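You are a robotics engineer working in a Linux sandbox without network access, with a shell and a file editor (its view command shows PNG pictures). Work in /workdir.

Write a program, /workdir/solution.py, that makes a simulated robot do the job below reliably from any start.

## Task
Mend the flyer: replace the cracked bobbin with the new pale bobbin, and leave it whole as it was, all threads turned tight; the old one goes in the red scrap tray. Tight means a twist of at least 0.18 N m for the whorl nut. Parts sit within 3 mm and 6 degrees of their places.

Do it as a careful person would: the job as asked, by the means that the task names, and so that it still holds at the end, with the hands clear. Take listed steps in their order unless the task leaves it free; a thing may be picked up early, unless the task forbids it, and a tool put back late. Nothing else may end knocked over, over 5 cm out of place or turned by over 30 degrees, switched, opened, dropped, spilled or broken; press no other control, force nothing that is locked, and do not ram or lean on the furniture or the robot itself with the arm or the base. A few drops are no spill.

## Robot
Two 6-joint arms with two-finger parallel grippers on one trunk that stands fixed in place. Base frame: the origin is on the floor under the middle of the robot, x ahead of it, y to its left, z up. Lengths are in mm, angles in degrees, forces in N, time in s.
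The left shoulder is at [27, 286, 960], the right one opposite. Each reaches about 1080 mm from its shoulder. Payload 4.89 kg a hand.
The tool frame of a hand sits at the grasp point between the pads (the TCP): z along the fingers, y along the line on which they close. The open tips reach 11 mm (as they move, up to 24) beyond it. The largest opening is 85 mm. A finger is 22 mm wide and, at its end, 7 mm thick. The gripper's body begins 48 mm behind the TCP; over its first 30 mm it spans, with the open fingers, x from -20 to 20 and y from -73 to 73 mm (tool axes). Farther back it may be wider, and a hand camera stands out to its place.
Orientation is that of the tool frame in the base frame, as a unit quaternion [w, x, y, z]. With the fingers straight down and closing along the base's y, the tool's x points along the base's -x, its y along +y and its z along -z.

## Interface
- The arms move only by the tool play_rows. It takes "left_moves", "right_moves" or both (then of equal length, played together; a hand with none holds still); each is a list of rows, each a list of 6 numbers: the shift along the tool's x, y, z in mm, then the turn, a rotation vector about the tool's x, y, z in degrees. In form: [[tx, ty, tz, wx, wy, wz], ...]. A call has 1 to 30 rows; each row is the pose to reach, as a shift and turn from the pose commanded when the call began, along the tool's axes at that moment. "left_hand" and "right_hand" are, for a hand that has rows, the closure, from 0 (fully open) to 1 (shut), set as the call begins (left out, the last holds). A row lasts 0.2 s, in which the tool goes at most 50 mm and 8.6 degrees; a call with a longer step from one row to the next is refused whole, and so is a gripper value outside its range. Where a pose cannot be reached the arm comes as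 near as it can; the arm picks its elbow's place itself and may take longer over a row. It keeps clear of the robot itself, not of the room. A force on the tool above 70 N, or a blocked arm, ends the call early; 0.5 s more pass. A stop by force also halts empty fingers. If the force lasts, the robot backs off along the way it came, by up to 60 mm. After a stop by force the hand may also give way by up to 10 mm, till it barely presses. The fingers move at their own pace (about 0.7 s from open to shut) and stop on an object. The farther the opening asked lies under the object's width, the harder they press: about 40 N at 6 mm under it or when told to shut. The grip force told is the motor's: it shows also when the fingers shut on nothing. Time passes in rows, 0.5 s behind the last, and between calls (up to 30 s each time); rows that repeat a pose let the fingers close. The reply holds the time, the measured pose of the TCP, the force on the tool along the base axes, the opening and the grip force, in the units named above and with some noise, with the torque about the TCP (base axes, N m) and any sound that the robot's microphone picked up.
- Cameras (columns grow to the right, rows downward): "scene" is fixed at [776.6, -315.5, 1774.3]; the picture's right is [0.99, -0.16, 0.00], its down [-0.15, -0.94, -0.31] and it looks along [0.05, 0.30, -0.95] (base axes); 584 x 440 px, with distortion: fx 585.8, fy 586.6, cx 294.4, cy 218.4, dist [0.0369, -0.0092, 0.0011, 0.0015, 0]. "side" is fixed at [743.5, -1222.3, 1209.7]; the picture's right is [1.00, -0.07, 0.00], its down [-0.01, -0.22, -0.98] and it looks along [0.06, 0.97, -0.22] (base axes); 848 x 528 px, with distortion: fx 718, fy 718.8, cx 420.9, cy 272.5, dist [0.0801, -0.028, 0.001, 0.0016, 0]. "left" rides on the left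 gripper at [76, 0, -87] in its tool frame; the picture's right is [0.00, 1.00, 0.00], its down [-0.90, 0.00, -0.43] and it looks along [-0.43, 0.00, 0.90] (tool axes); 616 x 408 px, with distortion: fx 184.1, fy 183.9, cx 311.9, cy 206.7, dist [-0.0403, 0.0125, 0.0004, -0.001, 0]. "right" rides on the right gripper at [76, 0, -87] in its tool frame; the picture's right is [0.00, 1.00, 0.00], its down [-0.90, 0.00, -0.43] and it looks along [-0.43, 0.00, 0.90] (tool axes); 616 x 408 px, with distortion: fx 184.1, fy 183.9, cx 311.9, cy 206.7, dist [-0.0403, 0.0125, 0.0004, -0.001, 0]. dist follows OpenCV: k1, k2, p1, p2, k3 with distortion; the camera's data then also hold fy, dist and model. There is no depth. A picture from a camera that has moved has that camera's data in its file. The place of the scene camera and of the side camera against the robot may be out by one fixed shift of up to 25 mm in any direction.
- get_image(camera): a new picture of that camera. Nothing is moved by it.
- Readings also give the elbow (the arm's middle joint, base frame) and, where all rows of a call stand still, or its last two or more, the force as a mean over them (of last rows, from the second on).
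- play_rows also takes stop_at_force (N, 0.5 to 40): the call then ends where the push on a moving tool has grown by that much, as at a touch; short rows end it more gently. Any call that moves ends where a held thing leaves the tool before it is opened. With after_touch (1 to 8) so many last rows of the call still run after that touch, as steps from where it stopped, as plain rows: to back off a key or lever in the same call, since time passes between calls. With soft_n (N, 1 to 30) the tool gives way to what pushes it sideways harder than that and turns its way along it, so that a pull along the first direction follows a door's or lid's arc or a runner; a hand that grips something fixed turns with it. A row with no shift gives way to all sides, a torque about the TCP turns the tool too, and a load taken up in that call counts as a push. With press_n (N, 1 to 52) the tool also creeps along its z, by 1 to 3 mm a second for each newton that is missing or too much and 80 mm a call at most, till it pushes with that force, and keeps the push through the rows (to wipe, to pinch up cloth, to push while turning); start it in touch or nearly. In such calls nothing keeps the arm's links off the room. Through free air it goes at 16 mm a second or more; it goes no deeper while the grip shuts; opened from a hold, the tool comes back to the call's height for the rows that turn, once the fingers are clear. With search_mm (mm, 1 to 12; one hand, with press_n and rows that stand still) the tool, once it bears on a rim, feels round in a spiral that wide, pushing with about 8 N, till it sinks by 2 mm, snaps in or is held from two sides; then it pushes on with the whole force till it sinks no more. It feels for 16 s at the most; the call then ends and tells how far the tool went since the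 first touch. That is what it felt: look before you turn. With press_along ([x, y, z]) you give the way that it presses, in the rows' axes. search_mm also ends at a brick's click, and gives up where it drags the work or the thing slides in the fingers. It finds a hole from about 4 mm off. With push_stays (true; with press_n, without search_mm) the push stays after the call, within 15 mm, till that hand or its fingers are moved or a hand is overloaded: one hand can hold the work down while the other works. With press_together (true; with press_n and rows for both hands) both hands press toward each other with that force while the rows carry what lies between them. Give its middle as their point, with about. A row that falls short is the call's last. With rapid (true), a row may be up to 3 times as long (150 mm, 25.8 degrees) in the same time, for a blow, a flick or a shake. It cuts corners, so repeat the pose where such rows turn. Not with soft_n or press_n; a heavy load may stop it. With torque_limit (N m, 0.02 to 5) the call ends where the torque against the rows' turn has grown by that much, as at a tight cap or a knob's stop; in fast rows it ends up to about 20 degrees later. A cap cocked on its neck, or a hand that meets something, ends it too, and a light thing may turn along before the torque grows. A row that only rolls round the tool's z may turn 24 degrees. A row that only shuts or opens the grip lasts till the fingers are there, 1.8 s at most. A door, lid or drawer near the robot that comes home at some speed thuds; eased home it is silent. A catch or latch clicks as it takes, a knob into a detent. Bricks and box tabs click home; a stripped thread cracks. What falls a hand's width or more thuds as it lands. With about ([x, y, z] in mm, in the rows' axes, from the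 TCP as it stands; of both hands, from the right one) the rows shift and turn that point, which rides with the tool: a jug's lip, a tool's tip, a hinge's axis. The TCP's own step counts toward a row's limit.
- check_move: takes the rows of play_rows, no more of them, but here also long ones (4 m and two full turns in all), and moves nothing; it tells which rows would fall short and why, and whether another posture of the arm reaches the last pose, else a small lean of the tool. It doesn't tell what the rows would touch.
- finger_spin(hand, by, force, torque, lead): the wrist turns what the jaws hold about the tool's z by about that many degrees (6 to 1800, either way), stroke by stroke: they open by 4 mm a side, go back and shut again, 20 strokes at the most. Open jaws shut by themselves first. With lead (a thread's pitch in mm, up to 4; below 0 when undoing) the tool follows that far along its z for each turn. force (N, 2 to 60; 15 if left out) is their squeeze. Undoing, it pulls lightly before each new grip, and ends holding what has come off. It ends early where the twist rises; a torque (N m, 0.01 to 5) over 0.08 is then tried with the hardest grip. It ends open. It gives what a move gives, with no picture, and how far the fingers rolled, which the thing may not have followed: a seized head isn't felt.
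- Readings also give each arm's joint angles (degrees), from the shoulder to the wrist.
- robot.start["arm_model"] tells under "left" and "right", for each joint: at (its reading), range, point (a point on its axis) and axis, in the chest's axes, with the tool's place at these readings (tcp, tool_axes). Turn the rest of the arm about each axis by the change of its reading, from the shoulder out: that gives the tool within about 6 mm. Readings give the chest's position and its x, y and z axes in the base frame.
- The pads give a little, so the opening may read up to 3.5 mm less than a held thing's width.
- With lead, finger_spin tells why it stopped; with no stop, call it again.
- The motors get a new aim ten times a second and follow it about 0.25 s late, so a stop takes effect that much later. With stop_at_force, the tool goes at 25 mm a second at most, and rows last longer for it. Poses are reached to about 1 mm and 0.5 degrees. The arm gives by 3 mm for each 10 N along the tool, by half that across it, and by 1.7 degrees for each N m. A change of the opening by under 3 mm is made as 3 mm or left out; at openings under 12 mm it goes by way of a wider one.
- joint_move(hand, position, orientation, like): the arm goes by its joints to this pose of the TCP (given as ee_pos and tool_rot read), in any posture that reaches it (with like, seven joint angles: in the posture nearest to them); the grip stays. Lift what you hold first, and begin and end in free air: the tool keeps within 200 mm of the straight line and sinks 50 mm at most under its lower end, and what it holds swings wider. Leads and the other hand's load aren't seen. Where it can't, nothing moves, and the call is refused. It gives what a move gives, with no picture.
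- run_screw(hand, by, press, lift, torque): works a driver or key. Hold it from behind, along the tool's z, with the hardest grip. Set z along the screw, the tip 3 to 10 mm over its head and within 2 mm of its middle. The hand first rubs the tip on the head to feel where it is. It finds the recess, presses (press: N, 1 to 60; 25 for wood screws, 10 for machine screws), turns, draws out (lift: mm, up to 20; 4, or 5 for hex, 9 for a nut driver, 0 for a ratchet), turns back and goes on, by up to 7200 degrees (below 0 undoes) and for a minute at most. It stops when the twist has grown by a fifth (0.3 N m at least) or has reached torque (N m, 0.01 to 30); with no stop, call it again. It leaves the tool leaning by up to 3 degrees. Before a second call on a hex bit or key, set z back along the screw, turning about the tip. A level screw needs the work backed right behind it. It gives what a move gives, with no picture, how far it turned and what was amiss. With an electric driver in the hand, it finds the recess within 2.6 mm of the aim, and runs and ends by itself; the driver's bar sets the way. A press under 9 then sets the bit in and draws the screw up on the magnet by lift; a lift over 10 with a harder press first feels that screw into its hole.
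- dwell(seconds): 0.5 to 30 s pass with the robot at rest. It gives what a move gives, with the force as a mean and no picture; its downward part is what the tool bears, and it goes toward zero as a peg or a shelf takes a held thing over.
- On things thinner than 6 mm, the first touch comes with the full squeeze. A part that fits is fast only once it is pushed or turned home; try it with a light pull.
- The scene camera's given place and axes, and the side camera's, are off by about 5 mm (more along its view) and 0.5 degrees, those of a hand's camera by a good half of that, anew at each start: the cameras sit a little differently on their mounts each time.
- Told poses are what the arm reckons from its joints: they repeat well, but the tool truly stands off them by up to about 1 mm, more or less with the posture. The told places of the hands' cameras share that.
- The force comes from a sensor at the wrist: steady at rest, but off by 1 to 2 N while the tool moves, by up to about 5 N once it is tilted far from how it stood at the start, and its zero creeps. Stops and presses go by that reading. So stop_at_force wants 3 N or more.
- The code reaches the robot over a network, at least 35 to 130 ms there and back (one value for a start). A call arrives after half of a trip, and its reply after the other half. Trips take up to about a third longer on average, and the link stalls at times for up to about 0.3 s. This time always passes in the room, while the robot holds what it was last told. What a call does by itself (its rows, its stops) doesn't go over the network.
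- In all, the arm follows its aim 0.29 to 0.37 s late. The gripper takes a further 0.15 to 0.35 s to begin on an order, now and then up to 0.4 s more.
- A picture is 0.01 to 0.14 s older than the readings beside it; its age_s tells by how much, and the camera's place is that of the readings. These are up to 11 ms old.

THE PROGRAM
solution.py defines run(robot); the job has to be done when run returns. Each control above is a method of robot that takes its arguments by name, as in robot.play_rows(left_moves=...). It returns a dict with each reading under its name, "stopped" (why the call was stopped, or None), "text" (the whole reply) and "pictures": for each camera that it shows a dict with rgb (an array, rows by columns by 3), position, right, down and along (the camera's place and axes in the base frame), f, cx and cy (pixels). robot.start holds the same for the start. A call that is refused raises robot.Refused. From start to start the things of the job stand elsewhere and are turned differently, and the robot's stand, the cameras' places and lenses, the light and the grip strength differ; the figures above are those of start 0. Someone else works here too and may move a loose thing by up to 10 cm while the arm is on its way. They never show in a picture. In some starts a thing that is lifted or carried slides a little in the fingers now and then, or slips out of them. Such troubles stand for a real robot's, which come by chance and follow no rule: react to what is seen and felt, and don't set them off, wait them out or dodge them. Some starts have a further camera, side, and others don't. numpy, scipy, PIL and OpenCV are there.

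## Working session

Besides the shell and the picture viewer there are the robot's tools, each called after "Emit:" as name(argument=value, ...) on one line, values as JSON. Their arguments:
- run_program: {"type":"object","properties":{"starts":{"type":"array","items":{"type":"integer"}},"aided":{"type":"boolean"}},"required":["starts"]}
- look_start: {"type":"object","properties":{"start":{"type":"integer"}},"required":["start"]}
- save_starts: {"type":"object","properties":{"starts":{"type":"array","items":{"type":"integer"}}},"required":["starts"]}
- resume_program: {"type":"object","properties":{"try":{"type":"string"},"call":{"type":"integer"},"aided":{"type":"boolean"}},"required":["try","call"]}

Start 0 reads:
clock: 0.0
left_ee_pos: [535.6, 164.8, 1151.7]
left_tool_rot: [-0.001, 0.001, 1.0, 0.001]
left_contact_force: [0.0, 0.4, 0.2]
left_moment: [-0.05, 0.01, 0.0]
left_finger_gap: 85.3
left_grip_force: 0.0
left_joint angles: [13.9, 4.2, 0.0, 84.3, 88.4, 90.0, 13.7]
left_elbow: [89.0, 406.0, 1383.8]
right_ee_pos: [520.9, -283.4, 1091.0]
right_tool_rot: [0.0, 0.0, 1.0, 0.0]
right_contact_force: [0.0, -0.1, 0.1]
right_moment: [0.01, 0.0, 0.0]
right_finger_gap: 85.3
right_grip_force: 0.0
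right_joint angles: [0.3, -3.6, 0.0, 101.1, 97.4, 90.0, 0.3]
right_elbow: [33.2, -413.1, 1384.1]
chest position: [0.0, -0.2, 959.9]
chest axes: [[1.0, 0.0, 0.0], [0.0, 1.0, 0.0], [0.0, 0.0, 1.0]]
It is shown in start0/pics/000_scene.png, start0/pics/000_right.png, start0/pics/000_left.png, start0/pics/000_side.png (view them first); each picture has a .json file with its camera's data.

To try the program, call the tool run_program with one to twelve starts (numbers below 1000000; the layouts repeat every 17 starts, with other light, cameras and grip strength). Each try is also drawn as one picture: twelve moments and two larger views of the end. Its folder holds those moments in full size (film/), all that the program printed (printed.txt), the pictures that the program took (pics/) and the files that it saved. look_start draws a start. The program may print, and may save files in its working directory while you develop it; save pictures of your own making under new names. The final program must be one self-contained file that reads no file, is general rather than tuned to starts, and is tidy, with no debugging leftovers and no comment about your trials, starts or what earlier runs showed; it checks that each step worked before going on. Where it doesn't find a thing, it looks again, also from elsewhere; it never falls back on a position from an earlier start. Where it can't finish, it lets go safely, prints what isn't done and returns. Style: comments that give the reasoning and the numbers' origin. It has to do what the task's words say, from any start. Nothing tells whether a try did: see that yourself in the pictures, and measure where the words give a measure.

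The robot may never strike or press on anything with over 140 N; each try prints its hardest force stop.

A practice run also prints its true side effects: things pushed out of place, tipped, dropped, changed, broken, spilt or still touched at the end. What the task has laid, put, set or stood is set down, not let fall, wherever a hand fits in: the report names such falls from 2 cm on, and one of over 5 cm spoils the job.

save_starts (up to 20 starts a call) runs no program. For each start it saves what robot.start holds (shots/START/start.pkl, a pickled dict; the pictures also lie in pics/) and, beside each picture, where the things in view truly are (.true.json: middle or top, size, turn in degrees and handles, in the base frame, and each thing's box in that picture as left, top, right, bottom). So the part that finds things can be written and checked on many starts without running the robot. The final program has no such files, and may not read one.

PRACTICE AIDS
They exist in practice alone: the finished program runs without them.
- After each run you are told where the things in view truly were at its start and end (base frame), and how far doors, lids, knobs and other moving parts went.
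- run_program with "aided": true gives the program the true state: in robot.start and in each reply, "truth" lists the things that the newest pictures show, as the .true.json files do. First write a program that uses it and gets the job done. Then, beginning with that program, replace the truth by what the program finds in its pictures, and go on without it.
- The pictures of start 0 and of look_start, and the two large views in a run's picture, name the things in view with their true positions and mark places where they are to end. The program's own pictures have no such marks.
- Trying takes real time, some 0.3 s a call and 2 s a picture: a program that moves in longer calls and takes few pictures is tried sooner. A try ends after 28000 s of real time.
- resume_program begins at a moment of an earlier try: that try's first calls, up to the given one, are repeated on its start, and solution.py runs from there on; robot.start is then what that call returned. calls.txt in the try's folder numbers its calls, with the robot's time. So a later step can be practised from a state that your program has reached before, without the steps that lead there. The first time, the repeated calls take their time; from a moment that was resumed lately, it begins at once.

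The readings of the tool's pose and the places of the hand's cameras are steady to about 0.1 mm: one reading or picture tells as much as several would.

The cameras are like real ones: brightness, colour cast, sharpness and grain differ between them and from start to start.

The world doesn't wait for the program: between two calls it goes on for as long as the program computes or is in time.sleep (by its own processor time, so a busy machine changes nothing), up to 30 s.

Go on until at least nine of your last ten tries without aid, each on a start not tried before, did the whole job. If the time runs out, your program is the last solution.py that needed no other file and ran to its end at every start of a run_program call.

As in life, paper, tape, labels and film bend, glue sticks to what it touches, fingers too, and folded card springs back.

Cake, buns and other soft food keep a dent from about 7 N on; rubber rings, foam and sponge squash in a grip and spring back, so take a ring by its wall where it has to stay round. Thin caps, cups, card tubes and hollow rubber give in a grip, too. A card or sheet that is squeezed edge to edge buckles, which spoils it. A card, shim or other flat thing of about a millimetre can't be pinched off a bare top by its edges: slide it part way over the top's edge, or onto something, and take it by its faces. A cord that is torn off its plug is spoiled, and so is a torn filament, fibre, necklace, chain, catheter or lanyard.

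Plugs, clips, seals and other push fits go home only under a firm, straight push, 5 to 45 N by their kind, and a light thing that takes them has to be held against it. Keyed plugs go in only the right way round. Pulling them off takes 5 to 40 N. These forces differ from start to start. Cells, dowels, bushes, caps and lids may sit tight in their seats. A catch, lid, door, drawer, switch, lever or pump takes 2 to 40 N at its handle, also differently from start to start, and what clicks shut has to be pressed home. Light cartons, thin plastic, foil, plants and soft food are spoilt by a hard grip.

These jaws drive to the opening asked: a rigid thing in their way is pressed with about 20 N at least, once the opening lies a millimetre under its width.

```bash
cd /workdir; ls -laR . | head -50; cat start0/pics/*.json
```

```text
.:
total 16
drwxr-xr-x  4 agent agent 4096 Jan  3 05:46 .
drwxr-xr-x 22 root  root  4096 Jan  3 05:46 ..
drwxr-xr-x  2 agent agent 4096 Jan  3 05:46 pics
drwxr-xr-x  3 agent agent 4096 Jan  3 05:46 start0

./pics:
total 8
drwxr-xr-x 2 agent agent 4096 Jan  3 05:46 .
drwxr-xr-x 4 agent agent 4096 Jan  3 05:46 ..

./start0:
total 12
drwxr-xr-x 3 agent agent 4096 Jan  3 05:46 .
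drwxr-xr-x 4 agent agent 4096 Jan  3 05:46 ..
drwxr-xr-x 2 agent agent 4096 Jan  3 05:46 pics

./start0/pics:
total 1648
drwxr-xr-x 2 agent agent   4096 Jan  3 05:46 .
drwxr-xr-x 3 agent agent   4096 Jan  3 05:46 ..
-rw-r--r-- 1 agent agent    272 Jan  1  1970 000_left.json
-rw-r--r-- 1 agent agent 351480 Jan  1  1970 000_left.png
-rw-r--r-- 1 agent agent    273 Jan  1  1970 000_right.json
-rw-r--r-- 1 agent agent 291220 Jan  1  1970 000_right.png
-rw-r--r-- 1 agent agent    274 Jan  1  1970 000_scene.json
-rw-r--r-- 1 agent agent 365834 Jan  1  1970 000_scene.png
-rw-r--r-- 1 agent agent    274 Jan  1  1970 000_side.json
-rw-r--r-- 1 agent agent 644971 Jan  1  1970 000_side.png
{"position": [458.5, 165.4, 1238.7], "right": [0.0017, 1.0, 0.0005], "down": [0.9032, -0.0018, 0.4292], "along": [0.4292, -0.0003, -0.9032], "f": 184.1, "cx": 311.9, "cy": 206.7, "fy": 183.9, "dist": [-0.0403, 0.0125, 0.0004, -0.001, 0], "model": "radial", "age_s": 0.034}{"position": [444.9, -282.3, 1177.4], "right": [-0.0006, 1.0, -0.0003], "down": [0.9028, 0.0006, 0.4301], "along": [0.4301, 0.0001, -0.9028], "f": 184.1, "cx": 311.9, "cy": 206.7, "fy": 183.9, "dist": [-0.0403, 0.0125, 0.0004, -0.001, 0], "model": "radial", "age_s": 0.043}{"position": [776.6, -315.5, 1774.3], "right": [0.9873, -0.1586, 0.0], "down": [-0.1508, -0.9391, -0.3088], "along": [0.049, 0.3049, -0.9511], "f": 585.8, "cx": 294.4, "cy": 218.4, "fy": 586.6, "dist": [0.0369, -0.0092, 0.0011, 0.0015, 0], "model": "radial", "age_s": 0.025}{"position": [743.5, -1222.3, 1209.7], "right": [0.9978, -0.0658, 0.0], "down": [-0.0144, -0.2177, -0.9759], "along": [0.0642, 0.9738, -0.2181], "f": 718.0, "cx": 420.9, "cy": 272.5, "fy": 718.8, "dist": [0.0801, -0.028, 0.001, 0.0016, 0], "model": "radial", "age_s": 0.031}
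```

View /workdir/start0/pics/000_scene.png

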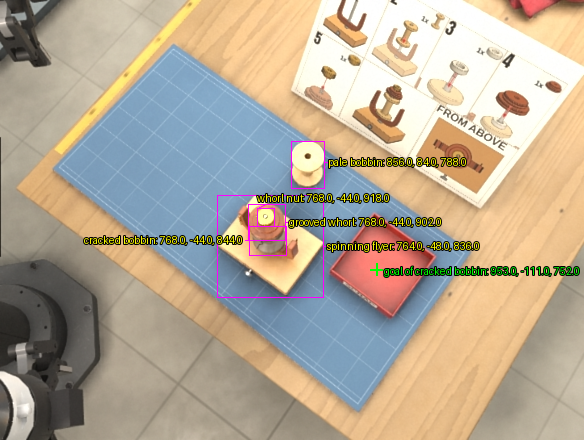

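View /workdir/start0/pics/000_side.png

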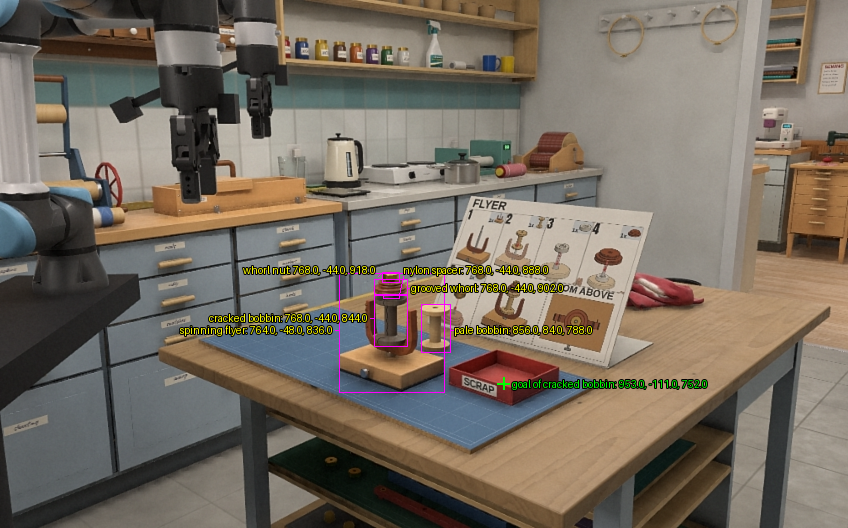

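View /workdir/start0/pics/000_right.png

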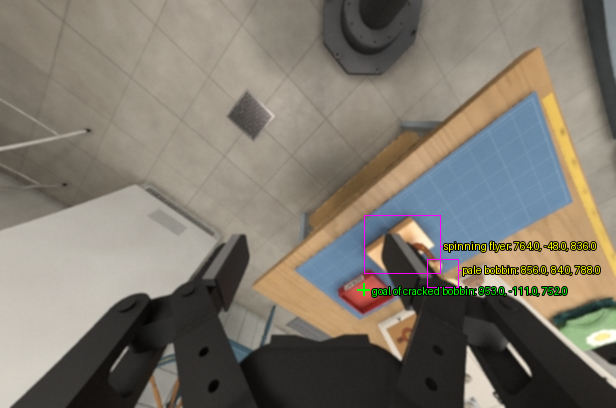

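View /workdir/start0/pics/000_left.png

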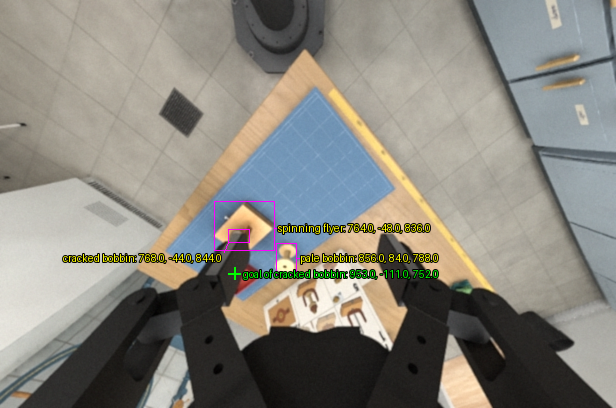

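Emit:
save_starts(starts=[0,1,2,3,4,5,6,7,8,9,10,11,12,13,14,15,16])

```text
shots/0: start.pkl, pics/000_scene.true.json, pics/000_right.true.json, pics/000_left.true.json, pics/000_side.true.json
shots/1: start.pkl, pics/000_scene.true.json, pics/000_right.true.json, pics/000_left.true.json, pics/000_side.true.json
shots/2: start.pkl, pics/000_scene.true.json, pics/000_right.true.json, pics/000_left.true.json, pics/000_side.true.json
shots/3: start.pkl, pics/000_scene.true.json, pics/000_right.true.json, pics/000_left.true.json, pics/000_side.true.json
shots/4: start.pkl, pics/000_scene.true.json, pics/000_right.true.json, pics/000_left.true.json, pics/000_side.true.json
shots/5: start.pkl, pics/000_scene.true.json, pics/000_right.true.json, pics/000_left.true.json, pics/000_side.true.json
shots/6: start.pkl, pics/000_scene.true.json, pics/000_right.true.json, pics/000_left.true.json, pics/000_side.true.json
shots/7: start.pkl, pics/000_scene.true.json, pics/000_right.true.json, pics/000_left.true.json, pics/000_side.true.json
shots/8: start.pkl, pics/000_scene.true.json, pics/000_right.true.json, pics/000_left.true.json, pics/000_side.true.json
shots/9: start.pkl, pics/000_scene.true.json, pics/000_right.true.json, pics/000_left.true.json, pics/000_side.true.json
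shots/10: start.pkl, pics/000_scene.true.json, pics/000_right.true.json, pics/000_left.true.json, pics/000_side.true.json
shots/11: start.pkl, pics/000_scene.true.json, pics/000_right.true.json, pics/000_left.true.json, pics/000_side.true.json
shots/12: start.pkl, pics/000_scene.true.json, pics/000_right.true.json, pics/000_left.true.json, pics/000_side.true.json
shots/13: start.pkl, pics/000_scene.true.json, pics/000_right.true.json, pics/000_left.true.json, pics/000_side.true.json
shots/14: start.pkl, pics/000_scene.true.json, pics/000_right.true.json, pics/000_left.true.json, pics/000_side.true.json
shots/15: start.pkl, pics/000_scene.true.json, pics/000_right.true.json, pics/000_left.true.json, pics/000_side.true.json
shots/16: start.pkl, pics/000_scene.true.json, pics/000_right.true.json, pics/000_left.true.json, pics/000_side.true.json
```

```bash
cd /workdir; ls shots/0 shots/0/pics; cat shots/0/pics/000_side.true.json; echo; cat shots/0/pics/000_scene.true.json; python3 -c "
import pickle
d=pickle.load(open('shots/0/start.pkl','rb'))
for k,v in d.items():
    if k=='pictures':
        for c,p in v.items(): print(c,{a:(b if a!='rgb' else b.shape) for a,b in p.items()})
    else: print(k,':',v)
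"; nproc; free -g; python3 -c "import cv2,scipy,numpy;print(cv2.__version__,scipy.__version__,numpy.__version__)"; pip list 2>/dev/null
```

```text
shots/0:
pics
start.pkl

shots/0/pics:
000_left.json
000_left.png
000_left.true.json
000_right.json
000_right.png
000_right.true.json
000_scene.json
000_scene.png
000_scene.true.json
000_side.json
000_side.png
000_side.true.json
{"time_s": 0.0, "things": [{"name": "spinning flyer", "centre": [764.0, -48.0, 836.0], "size": [150.0, 123.0, 177.0], "yaw": -45.0, "tilt": 0, "foot_top_z": [748.0, 925.0], "box": [339, 273, 444, 392]}, {"name": "pale bobbin", "centre": [856.0, 84.0, 788.0], "size": [56.0, 53.0, 80.0], "yaw": 9.0, "tilt": 0, "foot_top_z": [748.0, 828.0], "box": [421, 304, 450, 352]}, {"name": "nylon spacer", "centre": [768.0, -44.0, 888.0], "size": [26.0, 25.0, 8.0], "yaw": -45.0, "tilt": 0, "foot_top_z": [884.0, 892.0], "box": [383, 295, 399, 298]}, {"name": "grooved whorl", "centre": [768.0, -44.0, 902.0], "size": [56.0, 53.0, 18.0], "yaw": -45.0, "tilt": 0, "foot_top_z": [893.0, 911.0], "box": [374, 279, 407, 295]}, {"name": "whorl nut", "centre": [768.0, -44.0, 918.0], "size": [27.0, 25.0, 14.0], "yaw": -45.0, "tilt": 0, "foot_top_z": [911.0, 925.0], "box": [382, 272, 399, 282]}, {"name": "cracked bobbin", "centre": [768.0, -44.0, 844.0], "size": [56.0, 53.0, 80.0], "yaw": -45.0, "tilt": 0, "foot_top_z": [804.0, 884.0], "box": [374, 294, 407, 346]}, {"name": "red scrap tray", "top": [953.0, -111.0, 752.0], "size": [120.0, 120.0], "yaw": -137.0}]}
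{"time_s": 0.0, "things": [{"name": "spinning flyer", "centre": [764.0, -48.0, 836.0], "size": [150.0, 123.0, 177.0], "yaw": -45.0, "tilt": 0, "foot_top_z": [748.0, 925.0], "box": [217, 195, 323, 297]}, {"name": "pale bobbin", "centre": [856.0, 84.0, 788.0], "size": [56.0, 53.0, 80.0], "yaw": 9.0, "tilt": 0, "foot_top_z": [748.0, 828.0], "box": [291, 141, 324, 188]}, {"name": "nylon spacer", "centre": [768.0, -44.0, 888.0], "size": [26.0, 25.0, 8.0], "yaw": -45.0, "tilt": 0, "foot_top_z": [884.0, 892.0]}, {"name": "grooved whorl", "centre": [768.0, -44.0, 902.0], "size": [56.0, 53.0, 18.0], "yaw": -45.0, "tilt": 0, "foot_top_z": [893.0, 911.0], "box": [248, 204, 285, 240]}, {"name": "whorl nut", "centre": [768.0, -44.0, 918.0], "size": [27.0, 25.0, 14.0], "yaw": -45.0, "tilt": 0, "foot_top_z": [911.0, 925.0], "box": [257, 208, 274, 226]}, {"name": "cracked bobbin", "centre": [768.0, -44.0, 844.0], "size": [56.0, 53.0, 80.0], "yaw": -45.0, "tilt": 0, "foot_top_z": [804.0, 884.0], "box": [249, 226, 286, 255]}, {"name": "red scrap tray", "top": [953.0, -111.0, 752.0], "size": [120.0, 120.0], "yaw": -137.0}]}stopped : None
text : clock: 0.0
left_ee_pos: [535.6, 164.8, 1151.7]
left_tool_rot: [-0.001, 0.001, 1.0, 0.001]
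left_contact_force: [0.0, 0.4, 0.2]
left_moment: [-0.05, 0.01, 0.0]
left_finger_gap: 85.3
left_grip_force: 0.0
left_joint angles: [13.9, 4.2, 0.0, 84.3, 88.4, 90.0, 13.7]
left_elbow: [89.0, 406.0, 1383.8]
right_ee_pos: [520.9, -283.4, 1091.0]
right_tool_rot: [0.0, 0.0, 1.0, 0.0]
right_contact_force: [0.0, -0.1, 0.1]
right_moment: [0.01, 0.0, 0.0]
right_finger_gap: 85.3
right_grip_force: 0.0
right_joint angles: [0.3, -3.6, 0.0, 101.1, 97.4, 90.0, 0.3]
right_elbow: [33.2, -413.1, 1384.1]
chest position: [0.0, -0.2, 959.9]
chest axes: [[1.0, 0.0, 0.0], [0.0, 1.0, 0.0], [0.0, 0.0, 1.0]]
clock : 0.0
left_ee_pos : [535.6, 164.8, 1151.7]
left_tool_rot : [-0.001, 0.001, 1.0, 0.001]
left_contact_force : [0.0, 0.4, 0.2]
left_moment : [-0.05, 0.01, 0.0]
left_finger_gap : 85.3
left_grip_force : 0.0
left_joint angles : [13.9, 4.2, 0.0, 84.3, 88.4, 90.0, 13.7]
left_elbow : [89.0, 406.0, 1383.8]
right_ee_pos : [520.9, -283.4, 1091.0]
right_tool_rot : [0.0, 0.0, 1.0, 0.0]
right_contact_force : [0.0, -0.1, 0.1]
right_moment : [0.01, 0.0, 0.0]
right_finger_gap : 85.3
right_grip_force : 0.0
right_joint angles : [0.3, -3.6, 0.0, 101.1, 97.4, 90.0, 0.3]
right_elbow : [33.2, -413.1, 1384.1]
chest position : [0.0, -0.2, 959.9]
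chest axes : [[1.0, 0.0, 0.0], [0.0, 1.0, 0.0], [0.0, 0.0, 1.0]]
scene {'position': array([ 776.6, -315.5, 1774.3]), 'right': array([ 0.9873, -0.1586,  0.    ]), 'down': array([-0.1508, -0.9391, -0.3088]), 'along': array([ 0.049 ,  0.3049, -0.9511]), 'f': 585.8, 'cx': 294.4, 'cy': 218.4, 'fy': 586.6, 'dist': array([ 0.0369, -0.0092,  0.0011,  0.0015,  0.    ]), 'model': 'radial', 'age_s': 0.025, 'rgb': (440, 584, 3)}
right {'position': array([ 444.9, -282.3, 1177.4]), 'right': array([-6.e-04,  1.e+00, -3.e-04]), 'down': array([9.028e-01, 6.000e-04, 4.301e-01]), 'along': array([ 4.301e-01,  1.000e-04, -9.028e-01]), 'f': 184.1, 'cx': 311.9, 'cy': 206.7, 'fy': 183.9, 'dist': array([-0.0403,  0.0125,  0.0004, -0.001 ,  0.    ]), 'model': 'radial', 'age_s': 0.043, 'rgb': (408, 616, 3)}
left {'position': array([ 458.5,  165.4, 1238.7]), 'right': array([1.7e-03, 1.0e+00, 5.0e-04]), 'down': array([ 0.9032, -0.0018,  0.4292]), 'along': array([ 4.292e-01, -3.000e-04, -9.032e-01]), 'f': 184.1, 'cx': 311.9, 'cy': 206.7, 'fy': 183.9, 'dist': array([-0.0403,  0.0125,  0.0004, -0.001 ,  0.    ]), 'model': 'radial', 'age_s': 0.034, 'rgb': (408, 616, 3)}
side {'position': array([  743.5, -1222.3,  1209.7]), 'right': array([ 0.9978, -0.0658,  0.    ]), 'down': array([-0.0144, -0.2177, -0.9759]), 'along': array([ 0.0642,  0.9738, -0.2181]), 'f': 718.0, 'cx': 420.9, 'cy': 272.5, 'fy': 718.8, 'dist': array([ 0.0801, -0.028 ,  0.001 ,  0.0016,  0.    ]), 'model': 'radial', 'age_s': 0.031, 'rgb': (528, 848, 3)}
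arm_model : {'left': {'at': [13.86, 4.23, 0.01, 84.31, 88.42, 90.03, 13.74], 'range': [[-170.0, 170.0], [-95.0, 112.0], [0.0, 0.0], [2.0, 164.0], [-66.0, 273.0], [-170.0, 170.0], [-175.0, 175.0]], 'point': [[60.0, 420.0, 0.0], [26.9, 286.0, 0.0], [26.9, 286.0, 0.0], [88.8, 405.7, 423.8], [469.2, 311.8, 433.8], [438.8, 188.5, 433.8], [535.7, 164.7, 333.6]], 'axis': [[0.0, 0.0, -1.0], [0.2395, 0.9709, 0.0], [0.0, 0.0, 0.0], [0.2395, 0.9709, 0.0], [-0.2395, -0.9709, 0.0], [0.9709, -0.2395, -0.002], [0.0019, -0.0009, 1.0]], 'slides': [False, False, False, False, False, False, False], 'tcp': [535.5, 164.8, 191.6], 'tool_axes': [[-1.0, 0.0021, 0.0019], [0.0021, 1.0, 0.0009], [-0.0019, 0.0009, -1.0]]}, 'right': {'at': [0.33, -3.62, 0.0, 101.08, 97.42, 89.99, 0.34], 'range': [[-170.0, 170.0], [-95.0, 112.0], [0.0, 0.0], [2.0, 164.0], [-66.0, 273.0], [-170.0, 170.0], [-175.0, 175.0]], 'point': [[60.0, -420.0, 0.0], [59.2, -282.0, 0.0], [59.2, -282.0, 0.0], [33.1, -413.2, 424.2], [421.8, -410.9, 373.2], [421.1, -283.9, 373.2], [521.0, -283.3, 273.1]], 'axis': [[0.0, 0.0, 1.0], [-0.0058, 1.0, 0.0], [0.0, 0.0, 0.0], [-0.0058, 1.0, 0.0], [0.0058, -1.0, 0.0], [-1.0, -0.0058, 0.0008], [-0.0008, 0.0002, -1.0]], 'slides': [False, False, False, False, False, False, False], 'tcp': [520.9, -283.3, 131.1], 'tool_axes': [[-1.0, 0.0001, 0.0008], [0.0001, 1.0, 0.0002], [-0.0008, 0.0002, -1.0]]}}
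2
               total        used        free      shared  buff/cache   available
Mem:               3           0           3           0           0           3
Swap:              0           0           0
4.12.0 1.16.1 2.3.5
```

```bash
cd /workdir; python3 -c "
import pickle,numpy as np,cv2
ims=[]
for s in range(17):
    d=pickle.load(open(f'shots/{s}/start.pkl','rb'))
    print(s,[(c,p['rgb'].shape,round(p['f'])) for c,p in d['pictures'].items()], d['pictures']['scene']['position'],d['left_ee_pos'],d['right_ee_pos'],d['chest position'])
    im=d['pictures']['scene']['rgb'][:,:,::-1].copy()
    im=cv2.resize(im,(584,440))
    cv2.putText(im,str(s),(10,30),0,1,(0,0,255),2)
    ims.append(im)
ims.append(ims[0]*0)
for k in range(2):
    cv2.imwrite(f'/tmp/m{k}.png',np.vstack([np.hstack(ims[9*k+3*i:9*k+3*i+3]) for i in range(3)]))
"
```

```text
0 [('scene', (440, 584, 3), 586), ('right', (408, 616, 3), 184), ('left', (408, 616, 3), 184), ('side', (528, 848, 3), 718)] [ 776.6 -315.5 1774.3] [535.6, 164.8, 1151.7] [520.9, -283.4, 1091.0] [0.0, -0.2, 959.9]
1 [('scene', (440, 584, 3), 482), ('right', (408, 616, 3), 184), ('left', (408, 616, 3), 184), ('side', (528, 848, 3), 718)] [ 476.6   55.5 1721. ] [574.5, 305.0, 1098.3] [522.0, -203.8, 1144.0] [0.0, -0.1, 960.0]
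2 [('scene', (440, 584, 3), 545), ('right', (408, 616, 3), 184), ('left', (408, 616, 3), 184), ('side', (528, 848, 3), 718)] [ 388.6   90.3 1719. ] [493.4, 266.7, 1085.7] [529.2, -183.5, 1104.6] [0.0, -0.1, 960.0]
3 [('scene', (440, 584, 3), 586), ('right', (408, 616, 3), 184), ('left', (408, 616, 3), 184), ('side', (528, 848, 3), 718)] [ 384.9 -252.9 2088.2] [507.3, 238.9, 1104.4] [555.1, -328.8, 1128.3] [-0.1, 0.0, 959.8]
4 [('scene', (440, 584, 3), 552), ('right', (408, 616, 3), 184), ('left', (408, 616, 3), 184), ('side', (528, 848, 3), 595)] [ 149.6 -207.1 1757.6] [474.1, -4.2, 1171.0] [368.4, -488.8, 1178.2] [0.2, 0.0, 960.0]
5 [('scene', (440, 584, 3), 533), ('right', (408, 616, 3), 184), ('left', (408, 616, 3), 184), ('side', (528, 848, 3), 591)] [ 664.4 -211.9 1705.8] [598.3, 346.4, 1157.7] [556.3, -72.0, 1100.1] [-0.2, 0.0, 959.8]
6 [('scene', (440, 584, 3), 586), ('right', (408, 616, 3), 184), ('left', (408, 616, 3), 184), ('side', (528, 848, 3), 678)] [ 507.7 -319.7 2084.7] [464.1, 97.9, 1178.4] [512.1, -227.7, 1085.8] [-0.0, 0.1, 960.1]
7 [('scene', (440, 584, 3), 586), ('right', (408, 616, 3), 184), ('left', (408, 616, 3), 184), ('side', (528, 848, 3), 631)] [ 375.  -218.2 1723.8] [553.8, 88.6, 1111.3] [595.9, -371.1, 1101.3] [-0.0, -0.1, 960.0]
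8 [('scene', (440, 584, 3), 468), ('right', (408, 616, 3), 184), ('left', (408, 616, 3), 184), ('side', (528, 848, 3), 718)] [ 762.8 -115.6 1762.6] [527.7, 189.2, 1142.5] [496.9, -258.5, 1081.7] [0.0, -0.1, 959.9]
9 [('scene', (440, 584, 3), 586), ('right', (408, 616, 3), 184), ('left', (408, 616, 3), 184), ('side', (528, 848, 3), 718)] [ 507.4  -92.2 1768.3] [520.3, 207.1, 1181.0] [556.8, -293.4, 1084.9] [0.1, 0.1, 960.0]
10 [('scene', (440, 584, 3), 523), ('right', (408, 616, 3), 184), ('left', (408, 616, 3), 184), ('side', (528, 848, 3), 700)] [ 735.5 -428.  1752.9] [538.8, 154.3, 1163.9] [485.0, -281.0, 1190.0] [-0.1, -0.0, 960.0]
11 [('scene', (440, 584, 3), 425), ('right', (408, 616, 3), 184), ('left', (408, 616, 3), 184), ('side', (528, 848, 3), 604)] [ 827.8 -319.9 1697.8] [536.9, 161.5, 1120.1] [586.4, -218.5, 1121.2] [0.2, 0.0, 959.9]
12 [('scene', (440, 584, 3), 506), ('right', (408, 616, 3), 184), ('left', (408, 616, 3), 184), ('side', (528, 848, 3), 615)] [ 417.6  -69.7 1704.6] [529.1, 185.5, 1138.4] [540.0, -313.2, 1164.5] [0.0, 0.0, 959.9]
13 [('scene', (440, 584, 3), 586), ('right', (408, 616, 3), 184), ('left', (408, 616, 3), 184), ('side', (528, 848, 3), 623)] [ 466.3   21.  1790.6] [493.8, 354.1, 1121.8] [470.5, -58.9, 1139.2] [-0.3, -0.2, 960.1]
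14 [('scene', (440, 584, 3), 511), ('right', (408, 616, 3), 184), ('left', (408, 616, 3), 184), ('side', (528, 848, 3), 700)] [ 571.6 -207.1 1691.8] [529.0, 186.7, 1173.0] [539.3, -152.9, 1109.5] [0.0, -0.0, 960.0]
15 [('scene', (440, 584, 3), 586), ('right', (408, 616, 3), 184), ('left', (408, 616, 3), 184), ('side', (528, 848, 3), 586)] [ 554.4 -184.  1746. ] [515.5, 220.0, 1168.3] [615.7, -304.8, 1153.6] [0.2, -0.1, 960.0]
16 [('scene', (440, 584, 3), 586), ('right', (408, 616, 3), 184), ('left', (408, 616, 3), 184), ('side', (528, 848, 3), 620)] [ 699.4 -461.9 2048.4] [556.5, 205.4, 1092.9] [504.0, -245.7, 1138.3] [0.0, 0.0, 960.0]
```

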